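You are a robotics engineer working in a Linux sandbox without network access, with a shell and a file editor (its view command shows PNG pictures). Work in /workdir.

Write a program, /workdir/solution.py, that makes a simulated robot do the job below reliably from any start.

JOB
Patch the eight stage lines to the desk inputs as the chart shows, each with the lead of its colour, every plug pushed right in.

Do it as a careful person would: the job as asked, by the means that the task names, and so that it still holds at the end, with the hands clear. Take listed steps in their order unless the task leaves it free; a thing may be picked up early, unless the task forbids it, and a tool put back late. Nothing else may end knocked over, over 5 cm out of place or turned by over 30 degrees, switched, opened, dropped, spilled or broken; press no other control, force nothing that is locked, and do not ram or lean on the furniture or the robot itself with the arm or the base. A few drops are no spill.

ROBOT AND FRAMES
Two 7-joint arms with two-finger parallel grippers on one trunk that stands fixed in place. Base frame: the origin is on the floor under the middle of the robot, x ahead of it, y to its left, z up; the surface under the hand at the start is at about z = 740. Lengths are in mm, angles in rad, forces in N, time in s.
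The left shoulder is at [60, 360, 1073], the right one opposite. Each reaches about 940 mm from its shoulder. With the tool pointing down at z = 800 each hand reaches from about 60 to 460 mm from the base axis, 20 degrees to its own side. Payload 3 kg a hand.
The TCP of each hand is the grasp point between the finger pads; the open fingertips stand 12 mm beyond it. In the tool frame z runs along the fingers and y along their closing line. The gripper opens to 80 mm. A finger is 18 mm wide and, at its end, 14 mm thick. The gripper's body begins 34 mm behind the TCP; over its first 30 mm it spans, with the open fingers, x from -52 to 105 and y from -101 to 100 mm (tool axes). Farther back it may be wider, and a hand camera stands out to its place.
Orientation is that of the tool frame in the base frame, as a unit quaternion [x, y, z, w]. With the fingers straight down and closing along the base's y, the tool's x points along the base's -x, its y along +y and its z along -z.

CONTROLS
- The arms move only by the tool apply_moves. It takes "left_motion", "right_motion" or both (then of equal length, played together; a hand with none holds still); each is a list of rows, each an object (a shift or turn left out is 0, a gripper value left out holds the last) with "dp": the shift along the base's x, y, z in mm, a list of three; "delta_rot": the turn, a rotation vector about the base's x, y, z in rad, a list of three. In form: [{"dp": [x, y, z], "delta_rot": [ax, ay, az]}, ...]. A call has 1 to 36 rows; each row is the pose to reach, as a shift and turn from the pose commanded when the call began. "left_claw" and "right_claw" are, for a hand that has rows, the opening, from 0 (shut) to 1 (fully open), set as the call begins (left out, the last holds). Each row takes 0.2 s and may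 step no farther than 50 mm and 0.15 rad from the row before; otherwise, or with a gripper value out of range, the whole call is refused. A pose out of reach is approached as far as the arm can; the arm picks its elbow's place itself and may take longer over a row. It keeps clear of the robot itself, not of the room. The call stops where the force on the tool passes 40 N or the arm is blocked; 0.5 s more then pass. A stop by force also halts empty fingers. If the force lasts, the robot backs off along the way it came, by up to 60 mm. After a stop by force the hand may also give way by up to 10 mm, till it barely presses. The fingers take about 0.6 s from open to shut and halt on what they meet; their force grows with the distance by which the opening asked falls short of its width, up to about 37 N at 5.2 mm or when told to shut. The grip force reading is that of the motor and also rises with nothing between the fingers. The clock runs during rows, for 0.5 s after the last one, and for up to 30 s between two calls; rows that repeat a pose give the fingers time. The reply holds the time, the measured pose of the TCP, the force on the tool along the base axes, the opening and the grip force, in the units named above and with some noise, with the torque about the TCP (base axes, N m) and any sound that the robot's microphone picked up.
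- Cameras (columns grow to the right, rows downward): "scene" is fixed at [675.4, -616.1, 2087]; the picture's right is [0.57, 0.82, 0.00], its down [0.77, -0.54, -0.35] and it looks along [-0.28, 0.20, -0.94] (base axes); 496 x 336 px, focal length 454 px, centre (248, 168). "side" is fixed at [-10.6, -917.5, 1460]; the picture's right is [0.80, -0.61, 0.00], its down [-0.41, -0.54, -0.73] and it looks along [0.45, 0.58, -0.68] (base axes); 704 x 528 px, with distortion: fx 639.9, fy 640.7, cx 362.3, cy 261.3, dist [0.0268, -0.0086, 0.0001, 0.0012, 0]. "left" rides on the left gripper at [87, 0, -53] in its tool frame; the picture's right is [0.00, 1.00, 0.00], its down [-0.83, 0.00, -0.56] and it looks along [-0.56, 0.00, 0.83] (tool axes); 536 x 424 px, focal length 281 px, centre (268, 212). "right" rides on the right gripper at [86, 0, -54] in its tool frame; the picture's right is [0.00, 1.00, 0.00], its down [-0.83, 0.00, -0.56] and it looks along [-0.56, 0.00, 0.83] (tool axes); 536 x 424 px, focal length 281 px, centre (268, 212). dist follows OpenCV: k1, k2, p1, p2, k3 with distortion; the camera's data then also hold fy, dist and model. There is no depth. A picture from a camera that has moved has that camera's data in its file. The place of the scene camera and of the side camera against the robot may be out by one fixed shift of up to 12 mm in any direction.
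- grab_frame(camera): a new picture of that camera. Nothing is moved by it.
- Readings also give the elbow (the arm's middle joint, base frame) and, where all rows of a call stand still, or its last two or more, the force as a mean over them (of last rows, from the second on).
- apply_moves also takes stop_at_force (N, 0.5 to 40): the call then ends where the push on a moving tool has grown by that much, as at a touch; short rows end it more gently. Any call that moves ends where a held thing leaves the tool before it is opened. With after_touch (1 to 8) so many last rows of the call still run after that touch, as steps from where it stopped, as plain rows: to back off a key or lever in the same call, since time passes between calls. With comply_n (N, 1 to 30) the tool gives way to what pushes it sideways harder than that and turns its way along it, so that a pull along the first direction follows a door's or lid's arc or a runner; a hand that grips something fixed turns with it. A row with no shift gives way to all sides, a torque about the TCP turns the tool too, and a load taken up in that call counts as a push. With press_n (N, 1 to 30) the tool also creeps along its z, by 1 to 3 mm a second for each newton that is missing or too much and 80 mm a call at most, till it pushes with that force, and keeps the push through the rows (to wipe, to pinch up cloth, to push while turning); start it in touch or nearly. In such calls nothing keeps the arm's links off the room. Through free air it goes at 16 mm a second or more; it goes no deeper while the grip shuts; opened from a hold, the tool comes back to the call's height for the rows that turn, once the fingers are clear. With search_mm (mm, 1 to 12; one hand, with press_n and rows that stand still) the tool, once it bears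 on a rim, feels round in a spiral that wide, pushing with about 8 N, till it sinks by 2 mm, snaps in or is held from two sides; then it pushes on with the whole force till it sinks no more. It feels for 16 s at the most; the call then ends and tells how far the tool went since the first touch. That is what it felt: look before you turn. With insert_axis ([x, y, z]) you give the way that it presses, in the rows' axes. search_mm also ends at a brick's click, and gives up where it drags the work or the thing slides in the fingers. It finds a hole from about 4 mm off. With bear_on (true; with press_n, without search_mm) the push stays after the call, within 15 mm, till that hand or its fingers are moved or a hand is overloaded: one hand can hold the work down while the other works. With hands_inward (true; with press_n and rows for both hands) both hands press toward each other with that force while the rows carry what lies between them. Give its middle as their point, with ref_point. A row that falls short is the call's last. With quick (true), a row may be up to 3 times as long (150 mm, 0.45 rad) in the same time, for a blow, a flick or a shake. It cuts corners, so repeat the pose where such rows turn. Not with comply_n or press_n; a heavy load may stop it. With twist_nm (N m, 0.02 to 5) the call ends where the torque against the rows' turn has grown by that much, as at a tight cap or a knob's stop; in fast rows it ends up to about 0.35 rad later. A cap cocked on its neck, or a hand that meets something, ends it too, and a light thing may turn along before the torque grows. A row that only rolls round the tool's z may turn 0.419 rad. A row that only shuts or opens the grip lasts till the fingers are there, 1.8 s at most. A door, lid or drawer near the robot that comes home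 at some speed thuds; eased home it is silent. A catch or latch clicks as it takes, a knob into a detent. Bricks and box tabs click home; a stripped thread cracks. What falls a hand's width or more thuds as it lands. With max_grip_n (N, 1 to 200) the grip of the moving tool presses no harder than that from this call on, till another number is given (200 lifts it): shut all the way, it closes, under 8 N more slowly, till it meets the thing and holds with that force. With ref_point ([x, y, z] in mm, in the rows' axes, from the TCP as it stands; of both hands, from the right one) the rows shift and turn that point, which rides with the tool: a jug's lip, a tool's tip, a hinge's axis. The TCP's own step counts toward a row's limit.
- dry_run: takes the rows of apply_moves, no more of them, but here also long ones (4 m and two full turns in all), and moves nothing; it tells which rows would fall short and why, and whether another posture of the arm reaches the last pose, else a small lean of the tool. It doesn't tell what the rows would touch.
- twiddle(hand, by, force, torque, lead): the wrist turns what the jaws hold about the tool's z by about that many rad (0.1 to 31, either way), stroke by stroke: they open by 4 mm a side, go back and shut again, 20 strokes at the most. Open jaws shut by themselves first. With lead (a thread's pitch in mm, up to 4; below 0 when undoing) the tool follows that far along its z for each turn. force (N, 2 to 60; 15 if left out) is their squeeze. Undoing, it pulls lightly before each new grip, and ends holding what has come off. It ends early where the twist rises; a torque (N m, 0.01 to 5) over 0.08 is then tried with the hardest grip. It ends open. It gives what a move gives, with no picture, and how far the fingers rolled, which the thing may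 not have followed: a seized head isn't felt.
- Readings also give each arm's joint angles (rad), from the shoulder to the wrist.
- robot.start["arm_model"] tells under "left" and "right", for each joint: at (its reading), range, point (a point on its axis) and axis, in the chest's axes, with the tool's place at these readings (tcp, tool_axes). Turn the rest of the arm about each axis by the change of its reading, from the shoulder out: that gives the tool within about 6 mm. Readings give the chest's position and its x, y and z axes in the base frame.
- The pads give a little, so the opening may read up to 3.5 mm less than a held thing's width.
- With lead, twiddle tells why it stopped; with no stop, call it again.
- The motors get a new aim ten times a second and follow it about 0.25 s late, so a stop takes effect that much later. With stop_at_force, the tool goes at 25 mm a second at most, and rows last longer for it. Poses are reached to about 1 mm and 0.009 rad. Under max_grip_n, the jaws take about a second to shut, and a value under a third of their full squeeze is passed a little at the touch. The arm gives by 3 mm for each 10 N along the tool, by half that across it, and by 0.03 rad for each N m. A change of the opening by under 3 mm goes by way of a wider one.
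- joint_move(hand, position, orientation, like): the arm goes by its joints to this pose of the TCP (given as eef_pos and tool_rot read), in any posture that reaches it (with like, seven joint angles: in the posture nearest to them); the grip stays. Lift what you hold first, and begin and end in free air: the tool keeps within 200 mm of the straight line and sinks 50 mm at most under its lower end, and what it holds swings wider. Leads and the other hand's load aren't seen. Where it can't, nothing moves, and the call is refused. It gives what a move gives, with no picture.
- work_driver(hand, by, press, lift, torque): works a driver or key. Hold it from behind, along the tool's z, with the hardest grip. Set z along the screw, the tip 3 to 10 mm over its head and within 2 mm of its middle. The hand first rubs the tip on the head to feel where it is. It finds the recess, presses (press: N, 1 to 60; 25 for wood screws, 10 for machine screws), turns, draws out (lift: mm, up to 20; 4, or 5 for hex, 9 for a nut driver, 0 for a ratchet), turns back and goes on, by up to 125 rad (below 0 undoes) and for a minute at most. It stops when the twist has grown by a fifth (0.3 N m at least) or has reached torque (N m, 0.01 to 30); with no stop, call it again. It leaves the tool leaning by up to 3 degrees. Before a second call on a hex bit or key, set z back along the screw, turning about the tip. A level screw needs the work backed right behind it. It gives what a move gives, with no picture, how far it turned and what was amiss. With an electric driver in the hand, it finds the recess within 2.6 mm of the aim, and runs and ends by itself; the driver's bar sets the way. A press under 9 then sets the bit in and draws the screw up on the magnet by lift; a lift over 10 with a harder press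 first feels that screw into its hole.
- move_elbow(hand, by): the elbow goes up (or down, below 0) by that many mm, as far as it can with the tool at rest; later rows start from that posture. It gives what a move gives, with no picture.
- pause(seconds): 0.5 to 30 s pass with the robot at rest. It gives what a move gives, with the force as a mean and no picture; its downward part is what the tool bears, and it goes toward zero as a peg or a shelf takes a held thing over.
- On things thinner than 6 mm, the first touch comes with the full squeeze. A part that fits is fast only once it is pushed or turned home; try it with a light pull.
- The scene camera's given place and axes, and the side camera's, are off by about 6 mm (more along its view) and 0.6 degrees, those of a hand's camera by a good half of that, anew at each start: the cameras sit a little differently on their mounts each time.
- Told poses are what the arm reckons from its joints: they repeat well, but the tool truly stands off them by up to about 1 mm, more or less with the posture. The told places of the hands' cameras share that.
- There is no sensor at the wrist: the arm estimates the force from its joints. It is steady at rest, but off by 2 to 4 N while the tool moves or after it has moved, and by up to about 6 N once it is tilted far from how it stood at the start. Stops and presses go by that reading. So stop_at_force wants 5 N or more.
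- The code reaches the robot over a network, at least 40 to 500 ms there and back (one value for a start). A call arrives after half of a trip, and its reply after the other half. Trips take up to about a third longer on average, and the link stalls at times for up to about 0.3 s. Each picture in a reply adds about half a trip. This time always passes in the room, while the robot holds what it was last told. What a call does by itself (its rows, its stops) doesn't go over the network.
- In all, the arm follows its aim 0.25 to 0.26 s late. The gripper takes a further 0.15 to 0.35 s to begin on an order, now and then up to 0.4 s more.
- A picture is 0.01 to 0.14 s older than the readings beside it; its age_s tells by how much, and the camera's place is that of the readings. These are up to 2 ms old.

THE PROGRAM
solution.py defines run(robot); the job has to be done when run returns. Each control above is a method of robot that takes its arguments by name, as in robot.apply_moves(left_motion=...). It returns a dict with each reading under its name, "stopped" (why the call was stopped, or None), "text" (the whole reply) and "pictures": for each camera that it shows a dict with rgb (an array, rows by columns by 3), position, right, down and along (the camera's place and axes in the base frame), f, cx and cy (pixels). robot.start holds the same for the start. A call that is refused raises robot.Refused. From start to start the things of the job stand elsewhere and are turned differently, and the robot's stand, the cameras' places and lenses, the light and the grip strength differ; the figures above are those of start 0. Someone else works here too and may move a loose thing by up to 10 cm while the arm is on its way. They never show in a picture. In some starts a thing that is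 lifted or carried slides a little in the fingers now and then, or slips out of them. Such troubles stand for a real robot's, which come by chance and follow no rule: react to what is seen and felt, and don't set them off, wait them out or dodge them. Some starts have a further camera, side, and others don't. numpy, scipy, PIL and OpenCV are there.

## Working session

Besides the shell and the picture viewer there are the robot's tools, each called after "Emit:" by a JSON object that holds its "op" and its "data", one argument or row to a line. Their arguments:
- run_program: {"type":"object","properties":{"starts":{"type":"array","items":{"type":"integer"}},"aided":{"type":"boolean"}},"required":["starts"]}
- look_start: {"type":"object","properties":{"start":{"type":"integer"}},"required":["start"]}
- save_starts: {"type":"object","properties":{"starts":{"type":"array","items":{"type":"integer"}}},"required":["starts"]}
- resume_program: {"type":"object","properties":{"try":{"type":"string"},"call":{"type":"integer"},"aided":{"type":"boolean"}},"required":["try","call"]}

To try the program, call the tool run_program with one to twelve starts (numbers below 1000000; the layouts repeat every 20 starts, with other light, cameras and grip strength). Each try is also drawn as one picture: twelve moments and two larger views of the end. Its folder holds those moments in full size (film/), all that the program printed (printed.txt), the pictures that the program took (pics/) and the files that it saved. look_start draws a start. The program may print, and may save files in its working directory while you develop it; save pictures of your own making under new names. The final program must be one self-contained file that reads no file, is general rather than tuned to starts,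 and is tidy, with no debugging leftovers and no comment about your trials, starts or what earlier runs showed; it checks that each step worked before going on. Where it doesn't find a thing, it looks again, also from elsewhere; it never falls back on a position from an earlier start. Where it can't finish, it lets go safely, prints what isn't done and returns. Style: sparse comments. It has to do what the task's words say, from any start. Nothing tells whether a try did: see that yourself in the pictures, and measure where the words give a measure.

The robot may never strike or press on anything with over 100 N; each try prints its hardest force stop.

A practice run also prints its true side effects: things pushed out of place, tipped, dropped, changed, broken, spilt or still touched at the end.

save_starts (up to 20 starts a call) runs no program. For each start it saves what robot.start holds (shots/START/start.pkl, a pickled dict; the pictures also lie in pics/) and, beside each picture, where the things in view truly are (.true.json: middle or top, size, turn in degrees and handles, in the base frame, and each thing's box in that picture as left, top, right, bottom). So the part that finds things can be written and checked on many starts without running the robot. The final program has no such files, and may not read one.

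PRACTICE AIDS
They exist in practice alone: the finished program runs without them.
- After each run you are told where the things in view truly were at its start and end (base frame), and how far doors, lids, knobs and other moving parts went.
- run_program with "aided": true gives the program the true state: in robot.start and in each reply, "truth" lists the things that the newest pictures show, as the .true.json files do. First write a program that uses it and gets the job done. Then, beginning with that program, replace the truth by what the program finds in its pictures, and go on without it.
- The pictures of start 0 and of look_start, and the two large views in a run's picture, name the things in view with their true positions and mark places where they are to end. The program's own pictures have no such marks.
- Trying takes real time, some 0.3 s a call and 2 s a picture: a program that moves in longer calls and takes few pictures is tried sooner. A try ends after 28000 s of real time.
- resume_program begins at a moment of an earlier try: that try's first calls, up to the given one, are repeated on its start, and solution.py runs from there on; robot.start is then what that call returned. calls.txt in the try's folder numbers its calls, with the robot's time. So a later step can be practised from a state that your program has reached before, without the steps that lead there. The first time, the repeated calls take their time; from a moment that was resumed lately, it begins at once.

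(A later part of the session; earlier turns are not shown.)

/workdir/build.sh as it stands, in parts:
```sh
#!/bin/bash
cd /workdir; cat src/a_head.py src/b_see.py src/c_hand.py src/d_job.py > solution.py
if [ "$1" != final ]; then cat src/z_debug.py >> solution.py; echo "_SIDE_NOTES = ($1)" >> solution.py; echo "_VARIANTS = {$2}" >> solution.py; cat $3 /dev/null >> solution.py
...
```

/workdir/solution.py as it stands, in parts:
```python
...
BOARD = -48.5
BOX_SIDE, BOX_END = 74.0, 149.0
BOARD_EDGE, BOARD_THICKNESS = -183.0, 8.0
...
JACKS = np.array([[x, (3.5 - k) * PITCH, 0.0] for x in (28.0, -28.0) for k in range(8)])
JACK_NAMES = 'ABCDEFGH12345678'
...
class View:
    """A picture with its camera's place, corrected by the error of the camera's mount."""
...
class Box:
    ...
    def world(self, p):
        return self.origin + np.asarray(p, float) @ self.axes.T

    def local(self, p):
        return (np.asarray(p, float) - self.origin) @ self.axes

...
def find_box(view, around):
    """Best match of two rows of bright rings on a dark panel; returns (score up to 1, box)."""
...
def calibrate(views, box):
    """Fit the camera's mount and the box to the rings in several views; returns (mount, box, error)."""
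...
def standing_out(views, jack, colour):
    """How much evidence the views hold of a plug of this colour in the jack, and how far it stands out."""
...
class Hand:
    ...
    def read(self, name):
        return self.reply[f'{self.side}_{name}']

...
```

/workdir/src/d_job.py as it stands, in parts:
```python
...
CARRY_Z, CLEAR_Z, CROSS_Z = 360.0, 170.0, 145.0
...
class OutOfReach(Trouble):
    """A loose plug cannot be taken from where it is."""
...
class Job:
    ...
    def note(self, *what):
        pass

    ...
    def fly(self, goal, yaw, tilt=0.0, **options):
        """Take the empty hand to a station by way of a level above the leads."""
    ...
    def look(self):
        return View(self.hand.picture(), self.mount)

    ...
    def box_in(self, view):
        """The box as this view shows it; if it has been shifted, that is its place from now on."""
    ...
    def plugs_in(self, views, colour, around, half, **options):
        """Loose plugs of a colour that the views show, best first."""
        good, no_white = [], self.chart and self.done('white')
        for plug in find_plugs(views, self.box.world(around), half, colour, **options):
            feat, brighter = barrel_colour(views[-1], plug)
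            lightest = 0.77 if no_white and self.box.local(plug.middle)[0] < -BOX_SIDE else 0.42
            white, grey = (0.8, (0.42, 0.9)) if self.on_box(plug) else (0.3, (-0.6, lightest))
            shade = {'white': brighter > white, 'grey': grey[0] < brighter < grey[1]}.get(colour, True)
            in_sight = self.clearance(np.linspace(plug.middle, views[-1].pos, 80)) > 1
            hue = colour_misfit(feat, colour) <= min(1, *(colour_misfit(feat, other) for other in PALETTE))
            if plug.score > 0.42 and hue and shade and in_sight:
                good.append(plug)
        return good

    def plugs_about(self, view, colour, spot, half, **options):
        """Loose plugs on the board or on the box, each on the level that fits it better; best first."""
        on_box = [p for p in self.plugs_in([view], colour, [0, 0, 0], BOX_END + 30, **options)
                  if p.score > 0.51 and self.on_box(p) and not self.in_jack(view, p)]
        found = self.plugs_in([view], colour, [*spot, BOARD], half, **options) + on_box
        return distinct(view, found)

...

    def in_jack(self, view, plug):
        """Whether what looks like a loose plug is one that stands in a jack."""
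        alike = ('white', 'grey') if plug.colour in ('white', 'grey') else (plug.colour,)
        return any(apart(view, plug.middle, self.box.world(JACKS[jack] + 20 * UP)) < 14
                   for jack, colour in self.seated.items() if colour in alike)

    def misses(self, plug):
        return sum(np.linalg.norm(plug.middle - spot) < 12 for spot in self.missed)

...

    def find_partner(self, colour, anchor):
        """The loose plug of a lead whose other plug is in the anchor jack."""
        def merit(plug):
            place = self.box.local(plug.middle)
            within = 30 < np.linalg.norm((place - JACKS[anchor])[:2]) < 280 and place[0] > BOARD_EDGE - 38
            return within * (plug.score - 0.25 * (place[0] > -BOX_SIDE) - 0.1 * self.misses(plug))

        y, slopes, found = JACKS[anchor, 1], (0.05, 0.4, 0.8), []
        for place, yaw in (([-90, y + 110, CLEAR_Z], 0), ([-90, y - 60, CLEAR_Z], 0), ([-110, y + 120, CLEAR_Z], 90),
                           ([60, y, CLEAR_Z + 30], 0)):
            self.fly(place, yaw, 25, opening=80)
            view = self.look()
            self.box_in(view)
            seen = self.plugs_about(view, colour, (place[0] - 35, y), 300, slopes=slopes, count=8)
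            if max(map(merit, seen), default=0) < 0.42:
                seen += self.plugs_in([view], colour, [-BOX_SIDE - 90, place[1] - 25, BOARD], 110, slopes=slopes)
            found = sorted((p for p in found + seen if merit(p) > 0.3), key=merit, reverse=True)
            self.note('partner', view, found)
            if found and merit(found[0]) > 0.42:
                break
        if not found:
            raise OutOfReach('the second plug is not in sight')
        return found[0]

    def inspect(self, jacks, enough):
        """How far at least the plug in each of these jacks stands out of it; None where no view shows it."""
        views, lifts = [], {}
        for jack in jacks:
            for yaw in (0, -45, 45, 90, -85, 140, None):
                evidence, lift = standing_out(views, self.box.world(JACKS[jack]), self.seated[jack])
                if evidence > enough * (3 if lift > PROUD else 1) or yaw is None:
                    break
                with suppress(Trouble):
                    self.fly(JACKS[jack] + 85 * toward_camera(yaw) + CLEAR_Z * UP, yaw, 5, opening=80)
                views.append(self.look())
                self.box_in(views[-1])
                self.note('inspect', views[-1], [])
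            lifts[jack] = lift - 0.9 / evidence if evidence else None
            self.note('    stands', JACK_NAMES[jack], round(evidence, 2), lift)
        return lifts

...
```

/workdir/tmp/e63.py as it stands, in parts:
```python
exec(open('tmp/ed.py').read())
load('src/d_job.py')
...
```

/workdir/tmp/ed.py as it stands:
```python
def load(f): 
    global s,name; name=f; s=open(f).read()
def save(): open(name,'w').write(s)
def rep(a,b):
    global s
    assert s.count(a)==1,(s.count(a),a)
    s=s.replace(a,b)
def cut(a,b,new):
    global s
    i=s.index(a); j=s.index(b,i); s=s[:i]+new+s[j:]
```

```bash
cd /workdir && cat mock.py | head -90; tail -5 tmp/mock_out.txt; ls -lt tmp/mock | head -5; tail -12 tmp/mock/log.txt | cut -c1-200; grep -c "" tmp/mock/log.txt; grep -n "partner\|TROUBLE" tmp/mock/log.txt | head -20 | cut -c1-200
```

```text
import pickle,glob,os,sys,numpy as np
from scipy.spatial.transform import Rotation as R
lib=[]
for f in sum([glob.glob(f'/workdir/runs/{d}/*.pkl') for d in sys.argv[1:]],[]):
    o=pickle.load(open(f,'rb'))
    if 'right' in o.get('pictures',{}): lib.append(o['pictures']['right'])
class M:
    class Refused(Exception): pass
    def __init__(s):
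        s.start=pickle.load(open('/workdir/shots/0/start.pkl','rb')); s.o=dict(s.start); s.n=0
    def apply_moves(s,**k):
        s.o=dict(s.o); s.o['text']='heard: snap' if s.n%400<60 else ''; s.n+=1
        for h in('left','right'):
            if h+'_motion' in k:
                rows=k[h+'_motion']; assert 1<=len(rows)<=36
                last=(np.zeros(3),R.identity())
                for r in rows:
                    c=(np.array(r['dp']),R.from_rotvec(r['delta_rot']))
                    assert np.linalg.norm(c[0]-last[0])<=50 and (c[1]*last[1].inv()).magnitude()<=.15
                    last=c
                s.o[h+'_eef_pos']=(np.array(s.o[h+'_eef_pos'])+last[0]).tolist()
                s.o[h+'_tool_rot']=(last[1]*R.from_quat(s.o[h+'_tool_rot'])).as_quat().tolist()
                if h+'_claw' in k: s.o[h+'_gripper_width']=k[h+'_claw']*80 or 13.2
        return s.o
    def dry_run(s,**k): return dict(text='every row is in reach')
    def pause(s,**k): return s.o
    def joint_move(s,hand,position,orientation,like=None):
        s.o=dict(s.o); s.o[hand+'_eef_pos']=list(position); s.o[hand+'_tool_rot']=list(orientation); return s.o
    def grab_frame(s,camera):
        if camera!='right': return dict(pictures={camera:s.start['pictures'][camera]})
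        rot=R.from_quat(s.o['right_tool_rot']).as_matrix(); c=np.array(s.o['right_eef_pos'])+rot@[86,0,-54]; a=rot@[-.56,0,.83]
        return dict(pictures={'right':min(lib,key=lambda p:np.linalg.norm(p['position']-c)+150*np.linalg.norm(p['along']-a))})
os.makedirs('/workdir/tmp/mock',exist_ok=True); os.chdir('/workdir/tmp/mock'); os.system('rm -f n0* n1* n2*')
g={}; exec(compile(open('/workdir/solution.py').read(),'/workdir/solution.py','exec'),g); g['held_plug']=lambda v,c,r=None: g['Plug']([1,0,61],[0,0,-1],.5,c); g['LEADS']=int(os.environ.get('LEADS',2)); g['run'](M())
total 1373108
-rw-r--r-- 1 agent agent 208120 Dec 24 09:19 log.txt
-rw-r--r-- 1 agent agent  57061 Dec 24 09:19 n305_held.jpg
-rw-r--r-- 1 agent agent 682964 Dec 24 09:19 n305_held.pkl
-rw-r--r-- 1 agent agent  52657 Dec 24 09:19 n304_blocked.jpg
    #1680 apply_moves t=0.0 real=99 rows=4 p=[ 27.7 119.9  16. ] F=[0.0, 0.0, 0.0] w=20.0 q=[-0.1, -0.9, -0.1, 2.8, -0.1, 1.3, -0.1] 
    #1681 apply_moves t=0.0 real=99 rows=1 p=[ 27.7 119.9  34.5] F=[0.0, 0.0, 0.0] w=20.0 q=[-0.1, -0.9, -0.1, 2.8, -0.1, 1.3, -0.1] 
    #1682 apply_moves t=0.0 real=99 rows=3 p=[ 27.7 119.9  34.5] F=[0.0, 0.0, 0.0] w=13.2 q=[-0.1, -0.9, -0.1, 2.8, -0.1, 1.3, -0.1] 
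    #1683 apply_moves t=0.0 real=99 rows=4 p=[ 27.7 119.9  23.5] F=[0.0, 0.0, 0.0] w=13.2 q=[-0.1, -0.9, -0.1, 2.8, -0.1, 1.3, -0.1] 
n304_blocked []
    #1685 apply_moves t=0.0 real=99 rows=16 p=[ 27.7 119.9  75.5] F=[0.0, 0.0, 0.0] w=13.2 q=[-0.1, -0.9, -0.1, 2.8, -0.1, 1.3, -0.1] 
    #1686 apply_moves t=0.0 real=99 rows=17 p=[ 28. 119. 145.] F=[0.0, 0.0, 0.0] w=13.2 q=[-0.1, -0.9, -0.1, 2.8, -0.1, 1.3, -0.1] 
    #1687 apply_moves t=0.0 real=99 rows=2 p=[ 28. 119.  84.] F=[0.0, 0.0, 0.0] w=13.2 q=[-0.1, -0.9, -0.1, 2.8, -0.1, 1.3, -0.1] 
n305_held [('red', '', 'hd', -180, 'sl', -90, 0.5)] [ 1.  0. 61.] 0.0
    box 0.96 0.7 [ 0.8 -0.2  0. ] 0.03
    #1689 apply_moves t=0.0 real=100 rows=11 p=[ 17.  106.3  63.5] F=[0.0, 0.0, 0.0] w=13.2 q=[-0.1, -0.9, -0.1, 2.8, -0.1, 1.3, -0.1] 
    #1690 apply_moves t=0.0 real=100 rows=3 p=[ 29.7 119.   64. ] F=[0.0, 0.0, 0.0] w=13.2 q=[-0.1, -0.9, -0.1, 2.8, -0.1, 1.3, -0.1] 
2058
49:n005_partner [('white', array([-118.,   65.,  -41.]), 'hd', 108, 'sl', 2, 0.62)]
253:n033_partner [('blue', array([-136.,    1.,  -41.]), 'hd', 118, 'sl', -1, 0.59)]
596:n081_partner [('yellow', array([-181.,  115.,  -26.]), 'hd', 120, 'sl', 23, 0.62)]
667:n090_partner [('grey', array([-183.,   48.,  -41.]), 'hd', 113, 'sl', 2, 0.54), ('grey', array([105., -59., -25.]), 'hd', -66, 'sl', 24, 0.56)]
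684:n094_TROUBLE [] the plug had to be moved first
689:n095_partner [('grey', array([-183.,   48.,  -41.]), 'hd', 113, 'sl', 2, 0.54), ('grey', array([105., -59., -25.]), 'hd', -66, 'sl', 24, 0.56)]
706:n099_TROUBLE [] the plug had to be moved first
711:n100_partner [('grey', array([-183.,   48.,  -41.]), 'hd', 113, 'sl', 3, 0.54), ('grey', array([-183.,   48.,  -41.]), 'hd', 113, 'sl', 2, 0.54), ('grey', array([105., -59., -25.]), 'hd', -66, 'sl
714:n101_partner [('grey', array([-183.,   48.,  -41.]), 'hd', 113, 'sl', 3, 0.54), ('grey', array([-183.,   48.,  -41.]), 'hd', 113, 'sl', 2, 0.54), ('grey', array([105., -59., -25.]), 'hd', -66, 'sl
717:n102_partner [('grey', array([-183.,   48.,  -41.]), 'hd', 113, 'sl', 3, 0.54), ('grey', array([-183.,   48.,  -41.]), 'hd', 113, 'sl', 2, 0.54), ('grey', array([105., -59., -25.]), 'hd', -66, 'sl
720:n103_partner [('grey', array([-175.,    2.,  -26.]), 'hd', -111, 'sl', 23, 0.43), ('grey', array([-193.,   47.,  -25.]), 'hd', -52, 'sl', 25, 0.43), ('grey', array([-183.,   48.,  -41.]), 'hd', 11
1069:n152_partner [('green', array([-186.,   60.,  -27.]), 'hd', 126, 'sl', 21, 0.59)]
1275:n183_partner [('purple', array([-137.,  205.,  -40.]), 'hd', 104, 'sl', 3, 0.58)]
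1281:n186_TROUBLE [] the plug is not where it was seen
1286:n187_partner [('purple', array([-137.,  205.,  -40.]), 'hd', 104, 'sl', 3, 0.58)]
1292:n190_TROUBLE [] the plug is not where it was seen
1297:n191_partner [('purple', array([-137.,  205.,  -40.]), 'hd', 104, 'sl', 3, 0.58), ('purple', array([-137.,  205.,  -40.]), 'hd', 104, 'sl', 3, 0.58)]
1300:n192_partner [('purple', array([-137.,  205.,  -40.]), 'hd', 104, 'sl', 3, 0.58), ('purple', array([-137.,  205.,  -40.]), 'hd', 104, 'sl', 3, 0.58)]
1303:n193_partner [('purple', array([-137.,  205.,  -40.]), 'hd', 104, 'sl', 3, 0.58), ('purple', array([-137.,  205.,  -40.]), 'hd', 104, 'sl', 3, 0.58)]
1306:n194_partner [('purple', array([-137.,  205.,  -40.]), 'hd', 104, 'sl', 3, 0.58), ('purple', array([-137.,  205.,  -40.]), 'hd', 104, 'sl', 3, 0.58)]
```

```bash
cd /workdir && cat > tmp/e64.py <<'EOF'
exec(open('tmp/ed.py').read())
load('src/d_job.py')
cut("    def find_partner(self","    def inspect(",'''    def find_partner(self, colour, anchor):
        """The loose plug of a lead whose other plug is in the anchor jack; it is expected before the box."""
        def merit(plug):
            place = self.box.local(plug.middle)
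            within = 30 < np.linalg.norm((place - JACKS[anchor])[:2]) < 280 and place[0] > BOARD_EDGE - 38
            return within * (plug.score - 0.25 * (not self.before_box(plug)) - 0.1 * self.misses(plug))

        y, slopes, found = JACKS[anchor, 1], (0.05, 0.4, 0.8), []
        for place, yaw in (([-90, y + 110, CLEAR_Z], 0), ([-90, y - 60, CLEAR_Z], 0), ([-110, y + 120, CLEAR_Z], 90),
                           ([60, y, CLEAR_Z + 30], 0)):
            self.fly(place, yaw, 25, opening=80)
            view = self.look()
            self.box_in(view)
            seen = self.plugs_about(view, colour, (place[0] - 35, y), 300, slopes=slopes, count=8)
            if not any(self.before_box(p) and merit(p) > 0.3 for p in seen):
                seen += self.plugs_in([view], colour, [-BOX_SIDE - 90, place[1] - 25, BOARD], 110, slopes=slopes)
            found = sorted((p for p in found + seen if merit(p) > 0.3), key=merit, reverse=True)
            self.note('partner', view, found)
            if found and self.before_box(found[0]):
                break
        if not found:
            raise OutOfReach('the second plug is not in sight')
        return found[0]

''')
rep("no_white and self.box.local(plug.middle)[0] < -BOX_SIDE else","no_white and self.before_box(plug) else")
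rep("""    def in_jack(self""","""    def before_box(self, plug):
        return self.box.local(plug.middle)[0] < -BOX_SIDE

    def in_jack(self""")
save()
EOF
python3 tmp/e64.py && ./build.sh "" "" && (timeout 45 python3 mock.py 006_start0 009_start0 016_start0 2>&1 | tail -15); grep -n "partner\|TROUBLE" tmp/mock/log.txt | head -12 | cut -c1-160;  ./build.sh final && python3 tmp/lint.py | grep -v "undefined top"; awk 'length>125{print FILENAME": "FNR": "length}' solution.py; sed -n 1,60p solution.py
```

```text
49:n005_partner [('white', array([-118.,   65.,  -41.]), 'hd', 108, 'sl', 2, 0.62)]
253:n033_partner [('blue', array([-136.,    1.,  -41.]), 'hd', 118, 'sl', -1, 0.59)]
596:n081_partner [('yellow', array([-181.,  115.,  -26.]), 'hd', 120, 'sl', 23, 0.62)]
667:n090_partner [('grey', array([-183.,   48.,  -41.]), 'hd', 113, 'sl', 2, 0.54), ('grey', array([105., -59., -25.]), 'hd', -66, 'sl', 24, 0.56)]
684:n094_TROUBLE [] the plug had to be moved first
689:n095_partner [('grey', array([-183.,   48.,  -41.]), 'hd', 113, 'sl', 2, 0.54), ('grey', array([105., -59., -25.]), 'hd', -66, 'sl', 24, 0.56)]
706:n099_TROUBLE [] the plug had to be moved first
711:n100_partner [('grey', array([-183.,   48.,  -41.]), 'hd', 113, 'sl', 2, 0.54), ('grey', array([105., -59., -25.]), 'hd', -66, 'sl', 24, 0.56)]
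728:n104_TROUBLE [] the plug had to be moved first
unused top ['run']
[]
"""Patch the stage lines to the desk inputs as the chart shows.

The right arm picks each plug off the board, swings it upright between the
fingers against the wall of the patch box, measures it in the hand camera and
presses it into its jack. Lengths are in mm.
"""
from collections import namedtuple
from contextlib import suppress
from itertools import product

import cv2
import numpy as np
from scipy.optimize import least_squares, linear_sum_assignment
from scipy.spatial.transform import Rotation

UP = np.array([0.0, 0.0, 1.0])

# The patch box in its own frame: x from the desk row to the stage row, z = 0 at the jacks' rims.
PANEL_Z = 797.5
BOARD = -48.5
BOX_SIDE, BOX_END = 74.0, 149.0
BOARD_EDGE, BOARD_THICKNESS = -183.0, 8.0
CHART_FOOT, CHART_END, CHART_LEAN = 148.0, 190.0, np.radians(25)
PITCH, RING_R = 34.0, 8.5
JACKS = np.array([[x, (3.5 - k) * PITCH, 0.0] for x in (28.0, -28.0) for k in range(8)])
JACK_NAMES = 'ABCDEFGH12345678'

# A plug, measured from its tip.
SHAFT_R, BARREL_R = 3.175, 7.0
SHAFT_END, COLLAR_END, BARREL_END, BOOT_END = 30.0, 35.0, 64.0, 72.0
SHAFT_RINGS = (7.8, 13.8)
GRIP_AT = 56.5
PAD_DEPTH = 6.0

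PALETTE = {
    'red': (200, 42, 36), 'orange': (228, 112, 38), 'yellow': (222, 175, 35), 'green': (48, 142, 62),
    'blue': (40, 80, 178), 'purple': (118, 60, 160), 'white': (222, 220, 214), 'grey': (135, 135, 133),
}


def unit(v):
    v = np.asarray(v, float)
    return v / np.maximum(np.linalg.norm(v, axis=-1, keepdims=True), 1e-9)


def turn(vec):
    return Rotation.from_rotvec(vec).as_matrix()


def turn_between(a, b):
    return Rotation.from_matrix(b @ a.T).as_rotvec()


def tool(yaw, tilt=0.0, roll=0.0):
    """Tool axes (degrees). Yaw 0 has the camera toward the robot; tilt raises the camera."""
    yaw, tilt, roll = np.radians([yaw, tilt, roll])
    return turn([0, 0, yaw]) @ turn([0, tilt, 0]) @ turn([roll, 0, 0]) @ np.diag([-1.0, 1.0, -1.0])


def opponent(rgb):
```

Emit:
{"op": "run_program", "data": {
  "starts": [120,121,122,123,124,125,126,127,128,129]
}}

```text
start 120: the program ran to its end; ended at 1504 s after 589 calls; force stops 0; side effects: none; picture: runs/029_start120/film.png
truly, at the start (base frame, mm): red patch lead middle [325.0, -631.0, 752.0]; red plug middle [306.0, -534.0, 756.0], turned 0.0 degrees; red plug middle [344.0, -534.0, 756.0], turned -180.0 degrees; orange patch lead middle [481.0, 4.0, 752.0]; orange plug middle [462.0, -92.0, 756.0], turned -179.0 degrees; orange plug middle [500.0, -92.0, 756.0], turned -1.0 degrees; green patch lead middle [560.0, -631.0, 752.0]; green plug middle [540.0, -534.0, 756.0], turned -2.0 degrees; green plug middle [578.0, -534.0, 756.0], turned -1.0 degrees; purple patch lead middle [404.0, -631.0, 752.0]; purple plug middle [384.0, -534.0, 756.0], turned -180.0 degrees; purple plug middle [422.0, -534.0, 756.0], turned 0.0 degrees; blue patch lead middle [559.0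, 4.0, 752.0]; blue plug middle [540.0, -92.0, 756.0], turned 0.0 degrees; blue plug middle [578.0, -92.0, 756.0], turned -180.0 degrees; yellow patch lead middle [325.0, 5.0, 752.0]
truly, at the end (base frame, mm): red patch lead middle [448.0, -219.0, 838.0]; red plug middle [491.0, -194.0, 803.0], turned -25.0 degrees; red plug middle [435.0, -228.0, 803.0], turned 95.0 degrees; orange patch lead middle [469.0, -237.0, 845.0]; orange plug middle [435.0, -194.0, 803.0], turned -54.0 degrees; orange plug middle [491.0, -228.0, 803.0], turned 132.0 degrees; green patch lead middle [472.0, -275.0, 820.0]; green plug middle [434.0, -330.0, 803.0], turned 141.0 degrees; green plug middle [491.0, -262.0, 803.0], turned 24.0 degrees; purple patch lead middle [453.0, -308.0, 839.0]; purple plug middle [490.0, -296.0, 803.0], turned -47.0 degrees; purple plug middle [435.0, -262.0, 803.0], turned 96.0 degrees; blue patch lead middle [496.0, -374.0, 849.0]; blue plug middle [434.0, -398.0, 803.0], turned -84.0 degrees; blue plug middle [491.0, -330.0, 803.0], turned 153.0 degrees; yellow patch lead middle [475.0, -350.0, 822.0]
All eight leads are patched.

start 121: the program ran to its end; ended at 1459 s after 538 calls; force stops 0; side effects: none; picture: runs/029_start121/film.png
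truly, at the start (base frame, mm): red patch lead middle [323.0, -538.0, 752.0]; red plug middle [304.0, -441.0, 756.0], turned 0.0 degrees; red plug middle [342.0, -441.0, 756.0], turned -180.0 degrees; orange patch lead middle [478.0, 98.0, 752.0]; orange plug middle [460.0, 1.0, 756.0], turned -179.0 degrees; orange plug middle [498.0, 1.0, 756.0], turned -1.0 degrees; green patch lead middle [558.0, -537.0, 752.0]; green plug middle [538.0, -441.0, 756.0], turned -2.0 degrees; green plug middle [576.0, -441.0, 756.0], turned -1.0 degrees; purple patch lead middle [402.0, -538.0, 752.0]; purple plug middle [382.0, -441.0, 756.0], turned -180.0 degrees; purple plug middle [420.0, -441.0, 756.0], turned 0.0 degrees; blue patch lead middle [557.0, 98.0, 752.0]; blue plug middle [538.0, 1.0, 756.0], turned 0.0 degrees; blue plug middle [576.0, 1.0, 756.0], turned -180.0 degrees; yellow patch lead middle [322.0, 98.0, 752.0]
truly, at the end (base frame, mm): red patch lead middle [485.0, -145.0, 829.0]; red plug middle [488.0, -101.0, 803.0], turned -26.0 degrees; red plug middle [432.0, -135.0, 803.0], turned 124.0 degrees; orange patch lead middle [457.0, -143.0, 846.0]; orange plug middle [432.0, -101.0, 803.0], turned -54.0 degrees; orange plug middle [488.0, -135.0, 803.0], turned 132.0 degrees; green patch lead middle [485.0, -184.0, 828.0]; green plug middle [432.0, -237.0, 803.0], turned 172.0 degrees; green plug middle [488.0, -169.0, 803.0], turned -26.0 degrees; purple patch lead middle [469.0, -219.0, 843.0]; purple plug middle [488.0, -203.0, 803.0], turned -47.0 degrees; purple plug middle [432.0, -169.0, 803.0], turned 125.0 degrees; blue patch lead middle [483.0, -292.0, 832.0]; blue plug middle [432.0, -305.0, 803.0], turned -55.0 degrees; blue plug middle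 [488.0, -237.0, 803.0], turned 34.0 degrees; yellow patch lead middle [489.0, -228.0, 823.0]
All eight leads are patched.

start 122: the program ran to its end; ended at 2163 s after 851 calls; force stops 2, the hardest at 40 N; side effects: none; picture: runs/029_start122/film.png
truly, at the start (base frame, mm): red patch lead middle [323.0, -638.0, 752.0]; red plug middle [304.0, -541.0, 756.0], turned 0.0 degrees; red plug middle [342.0, -541.0, 756.0], turned -180.0 degrees; orange patch lead middle [478.0, -2.0, 752.0]; orange plug middle [460.0, -99.0, 756.0], turned -179.0 degrees; orange plug middle [498.0, -99.0, 756.0], turned -1.0 degrees; green patch lead middle [558.0, -637.0, 752.0]; green plug middle [538.0, -541.0, 756.0], turned -2.0 degrees; green plug middle [576.0, -541.0, 756.0], turned -1.0 degrees; purple patch lead middle [402.0, -638.0, 752.0]; purple plug middle [382.0, -541.0, 756.0], turned -180.0 degrees; purple plug middle [420.0, -541.0, 756.0], turned 0.0 degrees; blue patch lead middle [557.0, -2.0, 752.0]; blue plug middle [538.0, -99.0, 756.0], turned 0.0 degrees; blue plug middle [576.0, -99.0, 756.0], turned -180.0 degrees; yellow patch lead middle [322.0, -2.0, 752.0]
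truly, at the end (base frame, mm): red patch lead middle [467.0, -249.0, 833.0]; red plug middle [488.0, -201.0, 803.0], turned -26.0 degrees; red plug middle [432.0, -235.0, 803.0], turned 96.0 degrees; orange patch lead middle [463.0, -243.0, 838.0]; orange plug middle [432.0, -201.0, 803.0], turned -83.0 degrees; orange plug middle [488.0, -235.0, 803.0], turned 132.0 degrees; green patch lead middle [468.0, -282.0, 824.0]; green plug middle [433.0, -337.0, 803.0], turned 173.0 degrees; green plug middle [488.0, -269.0, 803.0], turned -57.0 degrees; purple patch lead middle [452.0, -312.0, 841.0]; purple plug middle [488.0, -303.0, 803.0], turned -48.0 degrees; purple plug middle [432.0, -269.0, 803.0], turned 97.0 degrees; blue patch lead middle [477.0, -384.0, 833.0]; blue plug middle [433.0, -405.0, 803.0], turned -84.0 degrees; blue plug middle [488.0, -337.0, 803.0], turned 145.0 degrees; yellow patch lead middle [461.0, -361.0, 838.0]
All eight leads are patched.

start 123: the program ran to its end; ended at 1464 s after 556 calls; force stops 0; side effects: none; picture: runs/029_start123/film.png
truly, at the start (base frame, mm): red patch lead middle [323.0, -488.0, 752.0]; red plug middle [304.0, -391.0, 756.0], turned 0.0 degrees; red plug middle [342.0, -391.0, 756.0], turned -180.0 degrees; orange patch lead middle [478.0, 148.0, 752.0]; orange plug middle [460.0, 51.0, 756.0], turned -179.0 degrees; orange plug middle [498.0, 51.0, 756.0], turned -1.0 degrees; green patch lead middle [558.0, -487.0, 752.0]; green plug middle [538.0, -391.0, 756.0], turned -2.0 degrees; green plug middle [576.0, -391.0, 756.0], turned -1.0 degrees; purple patch lead middle [402.0, -488.0, 752.0]; purple plug middle [382.0, -391.0, 756.0], turned -180.0 degrees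; purple plug middle [420.0, -391.0, 756.0], turned 0.0 degrees; blue patch lead middle [557.0, 148.0, 752.0]; blue plug middle [538.0, 51.0, 756.0], turned 0.0 degrees; blue plug middle [576.0, 51.0, 756.0], turned -180.0 degrees; yellow patch lead middle [322.0, 148.0, 752.0]
truly, at the end (base frame, mm): red patch lead middle [471.0, -97.0, 841.0]; red plug middle [488.0, -51.0, 803.0], turned -25.0 degrees; red plug middle [432.0, -85.0, 803.0], turned 96.0 degrees; orange patch lead middle [464.0, -91.0, 840.0]; orange plug middle [432.0, -51.0, 803.0], turned -54.0 degrees; orange plug middle [488.0, -85.0, 803.0], turned 133.0 degrees; green patch lead middle [483.0, -137.0, 825.0]; green plug middle [432.0, -187.0, 803.0], turned 171.0 degrees; green plug middle [488.0, -119.0, 803.0], turned -55.0 degrees; purple patch lead middle [452.0, -164.0, 845.0]; purple plug middle [488.0, -153.0, 803.0], turned -46.0 degrees; purple plug middle [432.0, -119.0, 803.0], turned 97.0 degrees; blue patch lead middle [459.0, -215.0, 837.0]; blue plug middle [432.0, -255.0, 803.0], turned -83.0 degrees; blue plug middle [488.0, -187.0, 803.0], turned 152.0 degrees; yellow patch lead middle [490.0, -179.0, 826.0]
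All eight leads are patched.

start 124: the program ran to its end; ended at 1524 s after 551 calls; force stops 0; side effects: none; picture: runs/029_start124/film.png
truly, at the start (base frame, mm): red patch lead middle [373.0, -488.0, 752.0]; red plug middle [354.0, -391.0, 756.0], turned 0.0 degrees; red plug middle [392.0, -391.0, 756.0], turned -180.0 degrees; orange patch lead middle [528.0, 148.0, 752.0]; orange plug middle [510.0, 51.0, 756.0], turned -179.0 degrees; orange plug middle [548.0, 51.0, 756.0], turned -1.0 degrees; green patch lead middle [607.0, -488.0, 752.0]; green plug middle [588.0, -391.0, 756.0], turned -2.0 degrees; green plug middle [626.0, -391.0, 756.0], turned -1.0 degrees; purple patch lead middle [452.0, -488.0, 752.0]; purple plug middle [432.0, -391.0, 756.0], turned -180.0 degrees; purple plug middle [470.0, -391.0, 756.0], turned 0.0 degrees; blue patch lead middle [607.0, 147.0, 752.0]; blue plug middle [588.0, 51.0, 756.0], turned 0.0 degrees; blue plug middle [626.0, 51.0, 756.0], turned -180.0 degrees; yellow patch lead middle [372.0, 148.0, 752.0]
truly, at the end (base frame, mm): red patch lead middle [498.0, -79.0, 838.0]; red plug middle [538.0, -51.0, 803.0], turned -23.0 degrees; red plug middle [482.0, -85.0, 803.0], turned 96.0 degrees; orange patch lead middle [520.0, -101.0, 846.0]; orange plug middle [482.0, -51.0, 803.0], turned -55.0 degrees; orange plug middle [538.0, -85.0, 803.0], turned 133.0 degrees; green patch lead middle [528.0, -135.0, 822.0]; green plug middle [482.0, -187.0, 803.0], turned 141.0 degrees; green plug middle [538.0, -119.0, 803.0], turned -56.0 degrees; purple patch lead middle [521.0, -170.0, 842.0]; purple plug middle [538.0, -153.0, 803.0], turned -47.0 degrees; purple plug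 middle [482.0, -119.0, 803.0], turned 126.0 degrees; blue patch lead middle [533.0, -241.0, 837.0]; blue plug middle [482.0, -255.0, 803.0], turned -55.0 degrees; blue plug middle [538.0, -187.0, 803.0], turned 155.0 degrees; yellow patch lead middle [540.0, -181.0, 823.0]
All eight leads are patched.

start 125: the program ran to its end; ended at 1520 s after 632 calls; force stops 0; side effects: none; picture: runs/029_start125/film.png
truly, at the start (base frame, mm): red patch lead middle [373.0, -488.0, 752.0]; red plug middle [354.0, -391.0, 756.0], turned 0.0 degrees; red plug middle [392.0, -391.0, 756.0], turned -180.0 degrees; orange patch lead middle [528.0, 148.0, 752.0]; orange plug middle [510.0, 51.0, 756.0], turned -179.0 degrees; orange plug middle [548.0, 51.0, 756.0], turned -1.0 degrees; green patch lead middle [608.0, -487.0, 752.0]; green plug middle [588.0, -391.0, 756.0], turned -2.0 degrees; green plug middle [626.0, -391.0, 756.0], turned -1.0 degrees; purple patch lead middle [452.0, -487.0, 752.0]; purple plug middle [432.0, -391.0, 756.0], turned -180.0 degrees; purple plug middle [470.0, -391.0, 756.0], turned 0.0 degrees; blue patch lead middle [607.0, 148.0, 752.0]; blue plug middle [588.0, 51.0, 756.0], turned 0.0 degrees; blue plug middle [626.0, 51.0, 756.0], turned -180.0 degrees; yellow patch lead middle [372.0, 148.0, 752.0]
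truly, at the end (base frame, mm): red patch lead middle [519.0, -98.0, 843.0]; red plug middle [538.0, -51.0, 803.0], turned -27.0 degrees; red plug middle [482.0, -85.0, 803.0], turned 96.0 degrees; orange patch lead middle [513.0, -91.0, 845.0]; orange plug middle [482.0, -51.0, 803.0], turned -54.0 degrees; orange plug middle [538.0, -85.0, 803.0], turned 131.0 degrees; green patch lead middle [535.0, -134.0, 835.0]; green plug middle [482.0, -187.0, 803.0], turned 171.0 degrees; green plug middle [538.0, -119.0, 803.0], turned -26.0 degrees; purple patch lead middle [506.0, -166.0, 849.0]; purple plug middle [538.0, -153.0, 803.0], turned -47.0 degrees; purple plug middle [482.0, -119.0, 803.0], turned 96.0 degrees; blue patch lead middle [510.0, -206.0, 836.0]; blue plug middle [482.0, -255.0, 803.0], turned -81.0 degrees; blue plug middle [538.0, -187.0, 803.0], turned 153.0 degrees; yellow patch lead middle [542.0, -175.0, 833.0]
All eight leads are patched.

start 126: the program ran to its end; ended at 3445 s after 1405 calls; force stops 0; side effects: none; picture: runs/029_start126/film.png
truly, at the start (base frame, mm): red patch lead middle [373.0, -588.0, 752.0]; red plug middle [354.0, -491.0, 756.0], turned 0.0 degrees; red plug middle [392.0, -491.0, 756.0], turned -180.0 degrees; orange patch lead middle [528.0, 48.0, 752.0]; orange plug middle [510.0, -49.0, 756.0], turned -179.0 degrees; orange plug middle [548.0, -49.0, 756.0], turned -1.0 degrees; green patch lead middle [608.0, -587.0, 752.0]; green plug middle [588.0, -491.0, 756.0], turned -2.0 degrees; green plug middle [626.0, -491.0, 756.0], turned -1.0 degrees; purple patch lead middle [452.0, -587.0, 752.0]; purple plug middle [432.0, -491.0, 756.0], turned -180.0 degrees; purple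 plug middle [470.0, -491.0, 756.0], turned 0.0 degrees; blue patch lead middle [607.0, 48.0, 752.0]; blue plug middle [588.0, -49.0, 756.0], turned 0.0 degrees; blue plug middle [626.0, -49.0, 756.0], turned -180.0 degrees; yellow patch lead middle [372.0, 48.0, 752.0]
truly, at the end (base frame, mm): red patch lead middle [535.0, -197.0, 831.0]; red plug middle [539.0, -151.0, 803.0], turned -24.0 degrees; red plug middle [483.0, -185.0, 803.0], turned 126.0 degrees; orange patch lead middle [507.0, -192.0, 843.0]; orange plug middle [483.0, -151.0, 803.0], turned -83.0 degrees; orange plug middle [539.0, -185.0, 803.0], turned 131.0 degrees; green patch lead middle [502.0, -243.0, 840.0]; green plug middle [483.0, -287.0, 808.0], turned -115.0 degrees; green plug middle [539.0, -219.0, 803.0], turned -28.0 degrees; purple patch lead middle [517.0, -273.0, 852.0]; purple plug middle [539.0, -253.0, 803.0], turned -46.0 degrees; purple plug middle [483.0, -219.0, 803.0], turned 88.0 degrees; blue patch lead middle [499.0, -304.0, 823.0]; blue plug middle [483.0, -355.0, 803.0], turned -85.0 degrees; blue plug middle [539.0, -287.0, 803.0], turned 154.0 degrees; yellow patch lead middle [498.0, -290.0, 823.0]
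Not done: the plug in jack 5 may not be right in.
All eight leads are patched.

start 127: the program ran to its end; ended at 1531 s after 571 calls; force stops 0; side effects: none; picture: runs/029_start127/film.png
truly, at the start (base frame, mm): red patch lead middle [373.0, -538.0, 752.0]; red plug middle [354.0, -441.0, 756.0], turned 0.0 degrees; red plug middle [392.0, -441.0, 756.0], turned -180.0 degrees; orange patch lead middle [528.0, 98.0, 752.0]; orange plug middle [510.0, 1.0, 756.0], turned -179.0 degrees; orange plug middle [548.0, 1.0, 756.0], turned -1.0 degrees; green patch lead middle [608.0, -537.0, 752.0]; green plug middle [588.0, -441.0, 756.0], turned -2.0 degrees; green plug middle [626.0, -441.0, 756.0], turned -1.0 degrees; purple patch lead middle [452.0, -537.0, 752.0]; purple plug middle [432.0, -441.0, 756.0], turned -180.0 degrees; purple plug middle [470.0, -441.0, 756.0], turned 0.0 degrees; blue patch lead middle [607.0, 98.0, 752.0]; blue plug middle [588.0, 1.0, 756.0], turned 0.0 degrees; blue plug middle [626.0, 1.0, 756.0], turned -180.0 degrees; yellow patch lead middle [372.0, 98.0, 752.0]
truly, at the end (base frame, mm): red patch lead middle [531.0, -147.0, 825.0]; red plug middle [538.0, -101.0, 803.0], turned -26.0 degrees; red plug middle [482.0, -135.0, 803.0], turned 126.0 degrees; orange patch lead middle [506.0, -145.0, 845.0]; orange plug middle [482.0, -101.0, 803.0], turned -83.0 degrees; orange plug middle [538.0, -135.0, 803.0], turned 164.0 degrees; green patch lead middle [526.0, -183.0, 826.0]; green plug middle [482.0, -237.0, 803.0], turned 172.0 degrees; green plug middle [538.0, -169.0, 803.0], turned -57.0 degrees; purple patch lead middle [523.0, -206.0, 830.0]; purple plug middle [538.0, -203.0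, 803.0], turned -46.0 degrees; purple plug middle [482.0, -169.0, 803.0], turned 127.0 degrees; blue patch lead middle [508.0, -251.0, 835.0]; blue plug middle [482.0, -305.0, 803.0], turned -86.0 degrees; blue plug middle [538.0, -237.0, 803.0], turned 150.0 degrees; yellow patch lead middle [535.0, -228.0, 820.0]
All eight leads are patched.

start 128: the program ran to its end; ended at 1568 s after 620 calls; force stops 0; side effects: none; picture: runs/029_start128/film.png
truly, at the start (base frame, mm): red patch lead middle [373.0, -638.0, 752.0]; red plug middle [354.0, -541.0, 756.0], turned 0.0 degrees; red plug middle [392.0, -541.0, 756.0], turned -180.0 degrees; orange patch lead middle [528.0, -2.0, 752.0]; orange plug middle [510.0, -99.0, 756.0], turned -179.0 degrees; orange plug middle [548.0, -99.0, 756.0], turned -1.0 degrees; green patch lead middle [608.0, -637.0, 752.0]; green plug middle [588.0, -541.0, 756.0], turned -2.0 degrees; green plug middle [626.0, -541.0, 756.0], turned -1.0 degrees; purple patch lead middle [452.0, -637.0, 752.0]; purple plug middle [432.0, -541.0, 756.0], turned -180.0 degrees; purple plug middle [470.0, -541.0, 756.0], turned 0.0 degrees; blue patch lead middle [607.0, -2.0, 752.0]; blue plug middle [588.0, -99.0, 756.0], turned 0.0 degrees; blue plug middle [626.0, -99.0, 756.0], turned -180.0 degrees; yellow patch lead middle [372.0, -2.0, 752.0]
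truly, at the end (base frame, mm): red patch lead middle [527.0, -258.0, 840.0]; red plug middle [538.0, -201.0, 803.0], turned 126.0 degrees; red plug middle [482.0, -235.0, 803.0], turned 127.0 degrees; orange patch lead middle [513.0, -242.0, 841.0]; orange plug middle [482.0, -201.0, 803.0], turned -84.0 degrees; orange plug middle [538.0, -235.0, 803.0], turned 133.0 degrees; green patch lead middle [527.0, -283.0, 825.0]; green plug middle [482.0, -337.0, 803.0], turned 172.0 degrees; green plug middle [538.0, -269.0, 803.0], turned -55.0 degrees; purple patch lead middle [498.0, -313.0, 830.0]; purple plug middle [538.0, -303.0, 803.0], turned -47.0 degrees; purple plug middle [482.0, -269.0, 803.0], turned 95.0 degrees; blue patch lead middle [500.0, -365.0, 827.0]; blue plug middle [483.0, -405.0, 803.0], turned -81.0 degrees; blue plug middle [538.0, -337.0, 803.0], turned 155.0 degrees; yellow patch lead middle [540.0, -326.0, 825.0]
All eight leads are patched.

start 129: the program ran to its end; ended at 2047 s after 718 calls; force stops 1, the hardest at 40 N; side effects: none; picture: runs/029_start129/film.png
truly, at the start (base frame, mm): red patch lead middle [373.0, -588.0, 752.0]; red plug middle [354.0, -491.0, 756.0], turned 0.0 degrees; red plug middle [392.0, -491.0, 756.0], turned -180.0 degrees; orange patch lead middle [528.0, 48.0, 752.0]; orange plug middle [510.0, -49.0, 756.0], turned -179.0 degrees; orange plug middle [548.0, -49.0, 756.0], turned -1.0 degrees; green patch lead middle [608.0, -587.0, 752.0]; green plug middle [588.0, -491.0, 756.0], turned -2.0 degrees; green plug middle [626.0, -491.0, 756.0], turned -1.0 degrees; purple patch lead middle [452.0, -587.0, 752.0]; purple plug middle [432.0, -491.0, 756.0],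 turned -180.0 degrees; purple plug middle [470.0, -491.0, 756.0], turned 0.0 degrees; blue patch lead middle [607.0, 48.0, 752.0]; blue plug middle [588.0, -49.0, 756.0], turned 0.0 degrees; blue plug middle [626.0, -49.0, 756.0], turned -180.0 degrees; yellow patch lead middle [372.0, 48.0, 752.0]
truly, at the end (base frame, mm): red patch lead middle [526.0, -201.0, 823.0]; red plug middle [538.0, -151.0, 803.0], turned -25.0 degrees; red plug middle [482.0, -185.0, 803.0], turned 126.0 degrees; orange patch lead middle [497.0, -192.0, 845.0]; orange plug middle [482.0, -151.0, 803.0], turned -84.0 degrees; orange plug middle [538.0, -185.0, 803.0], turned 133.0 degrees; green patch lead middle [522.0, -226.0, 830.0]; green plug middle [482.0, -287.0, 803.0], turned 171.0 degrees; green plug middle [538.0, -219.0, 803.0], turned -58.0 degrees; purple patch lead middle [500.0, -260.0, 839.0]; purple plug middle [538.0, -253.0, 803.0], turned -48.0 degrees; purple plug middle [482.0, -219.0, 803.0], turned 96.0 degrees; blue patch lead middle [499.0, -327.0, 836.0]; blue plug middle [482.0, -355.0, 803.0], turned -56.0 degrees; blue plug middle [538.0, -287.0, 803.0], turned 152.0 degrees; yellow patch lead middle [540.0, -274.0, 825.0]
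All eight leads are patched.
```

```bash
cd /workdir && ls runs/029_start120 runs/029_start120/film && ls runs/029_start120/pics | head -8 && ls runs/029_start120/pics | tail -6 && cat > t52.py <<'EOF'
import glob,json,sys,numpy as np
from PIL import Image
from multiprocessing import Pool
exec(open('solution.py').read())
CH={'red': (0, 9), 'orange': (1, 8), 'yellow': (5, 11), 'green': (2, 12), 'blue': (4, 14), 'purple': (3, 10), 'white': (6, 15), 'grey': (7, 13)}
def pic(f):
    d=json.load(open(f[:-4]+'.json')); d['rgb']=np.array(Image.open(f).convert('RGB')); return d
def one(s):
    fs=sorted(glob.glob(f'runs/029_start{s}/pics/*right.png'),key=lambda f:int(f.split('/')[-1].split('_')[0]))
    fs=[f for f in fs if not f.split('/')[-1].startswith('000')]
    views=[View(pic(f),np.zeros(6)) for f in fs[:7]]
    sc,box=find_box(views[0],[500,-280]); calibrate(views,box)
    mount,box,err=calibrate(views,find_box(views[0],box.origin)[1])
    last=[View(pic(f),mount) for f in fs[-4:]]
    out=[]
    for c in CH:
        for j in CH[c]:
            e,l=standing_out(last,box.world(JACKS[j]),c); out.append(f'{JACK_NAMES[j]}:{l:+.1f}({e:.1f})')
    return f'{s} err {err:.2f} '+' '.join(out)
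with Pool(2) as p:
    for r in p.imap(one,range(120,130)): print(r,flush=True)
EOF
timeout 60 python3 t52.py; for s in 120 121 122 123 124 125 126 127 128 129; do echo $s $(grep -c "left the tool" runs/029_start$s/calls.txt) $(grep -ci "thud" runs/029_start$s/calls.txt); done
```

```text
runs/029_start120:
calls.txt
film
film.png
pics
printed.txt
solution.py

runs/029_start120/film:
00_0s.png
01_47s.png
02_100s.png
03_160s.png
04_227s.png
05_331s.png
06_521s.png
07_724s.png
08_896s.png
09_1046s.png
10_1297s.png
11_1504s.png
000_left.json
000_left.png
000_right.json
000_right.png
000_scene.json
000_scene.png
000_side.json
000_side.png
643_right.json
643_right.png
645_right.json
645_right.png
647_right.json
647_right.png
120 err 0.25 A:-4.0(0.0) 2:-0.5(0.4) B:+1.5(0.7) 1:-0.5(0.3) F:-1.5(0.3) 4:-4.0(0.0) C:+1.5(0.6) 5:-4.0(0.0) E:+1.0(0.6) 7:-2.5(0.4) D:+1.5(0.8) 3:+0.5(0.3) G:+0.5(0.9) 8:+0.0(0.4) H:+0.0(0.3) 6:-4.0(0.0)
121 err 0.18 A:-4.0(0.0) 2:-0.5(0.8) B:+0.0(1.2) 1:-3.0(0.6) F:+0.0(0.3) 4:+0.5(0.7) C:-3.0(0.3) 5:-3.0(0.9) E:-0.5(0.3) 7:+0.0(0.5) D:+0.5(1.3) 3:-0.5(0.9) G:-0.5(0.7) 8:+0.0(0.6) H:-4.0(0.4) 6:-2.0(0.9)
122 err 0.12 A:+0.5(0.3) 2:+0.0(0.4) B:+0.5(0.5) 1:-0.5(0.3) F:-0.5(0.3) 4:+1.5(0.3) C:+0.0(0.4) 5:-4.0(0.0) E:+0.5(0.8) 7:-4.0(0.0) D:+1.5(0.7) 3:+0.0(0.3) G:+1.0(0.9) 8:+1.0(1.0) H:-1.5(0.3) 6:-1.0(0.6)
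123 err 0.18 A:-1.0(1.7) 2:-0.5(2.3) B:+0.0(2.3) 1:-1.0(2.0) F:+0.5(1.1) 4:-0.5(1.6) C:-0.5(0.8) 5:-1.5(0.9) E:-1.0(1.8) 7:+0.0(2.0) D:+0.0(1.6) 3:+0.0(1.6) G:+0.5(2.0) 8:+0.5(2.2) H:-1.5(1.6) 6:+0.5(1.2)
124 err 0.14 A:-0.5(1.4) 2:-1.0(1.6) B:+0.0(1.3) 1:+0.0(0.9) F:-1.0(1.4) 4:+0.5(1.6) C:-0.5(0.4) 5:-1.0(1.3) E:+0.0(1.2) 7:+1.0(0.7) D:+0.0(1.7) 3:-0.5(1.1) G:+0.5(1.3) 8:+1.0(1.1) H:+0.5(1.2) 6:+0.5(1.1)
125 err 0.20 A:-4.0(0.0) 2:+0.5(0.4) B:+0.5(0.3) 1:+1.5(0.3) F:-0.5(0.3) 4:-4.0(0.0) C:-4.0(0.0) 5:-4.0(0.0) E:+2.0(0.3) 7:+0.5(0.4) D:-4.0(0.0) 3:+0.5(0.3) G:+0.0(0.6) 8:+1.5(0.4) H:-3.0(0.3) 6:-4.0(0.0)
126 err 0.16 A:-4.0(0.0) 2:-4.0(0.0) B:-4.0(0.0) 1:-4.0(0.0) F:+0.5(0.3) 4:-4.0(0.0) C:-4.0(0.0) 5:+4.0(0.3) E:-4.0(0.0) 7:-4.0(0.0) D:+0.0(0.3) 3:-1.5(0.3) G:+0.5(0.7) 8:+1.0(1.2) H:-4.0(0.0) 6:-0.5(0.7)
127 err 0.13 A:+0.5(0.4) 2:+0.0(0.7) B:+0.5(0.3) 1:+0.0(0.5) F:+1.5(0.3) 4:+1.5(0.8) C:-1.5(0.7) 5:+0.0(0.3) E:-0.5(0.9) 7:+1.0(0.5) D:-4.0(0.0) 3:-1.5(0.4) G:+0.5(1.0) 8:+1.0(0.5) H:-1.0(0.8) 6:+1.5(0.3)
128 err 0.14 A:-1.0(1.4) 2:+0.0(1.2) B:-1.0(1.5) 1:+0.0(1.0) F:-1.0(1.6) 4:-1.5(1.0) C:-1.0(0.4) 5:-3.0(0.4) E:-1.0(0.8) 7:+0.5(0.6) D:-1.0(1.3) 3:-1.0(1.4) G:+0.0(1.6) 8:+1.0(0.9) H:+0.0(0.9) 6:-4.0(0.0)
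129 err 0.14 A:-4.0(0.0) 2:-4.0(0.0) B:-4.0(0.0) 1:-2.0(0.4) F:-0.5(0.3) 4:-1.5(0.3) C:-4.0(0.0) 5:-0.5(0.3) E:-3.0(0.4) 7:-1.5(0.3) D:+0.0(1.2) 3:-4.0(0.0) G:-0.5(1.1) 8:+0.0(1.0) H:-1.5(0.6) 6:-2.0(0.7)
120 0 0
121 0 0
122 0 0
123 0 0
124 0 0
125 0 0
126 0 0
127 0 0
128 0 0
129 0 0
```

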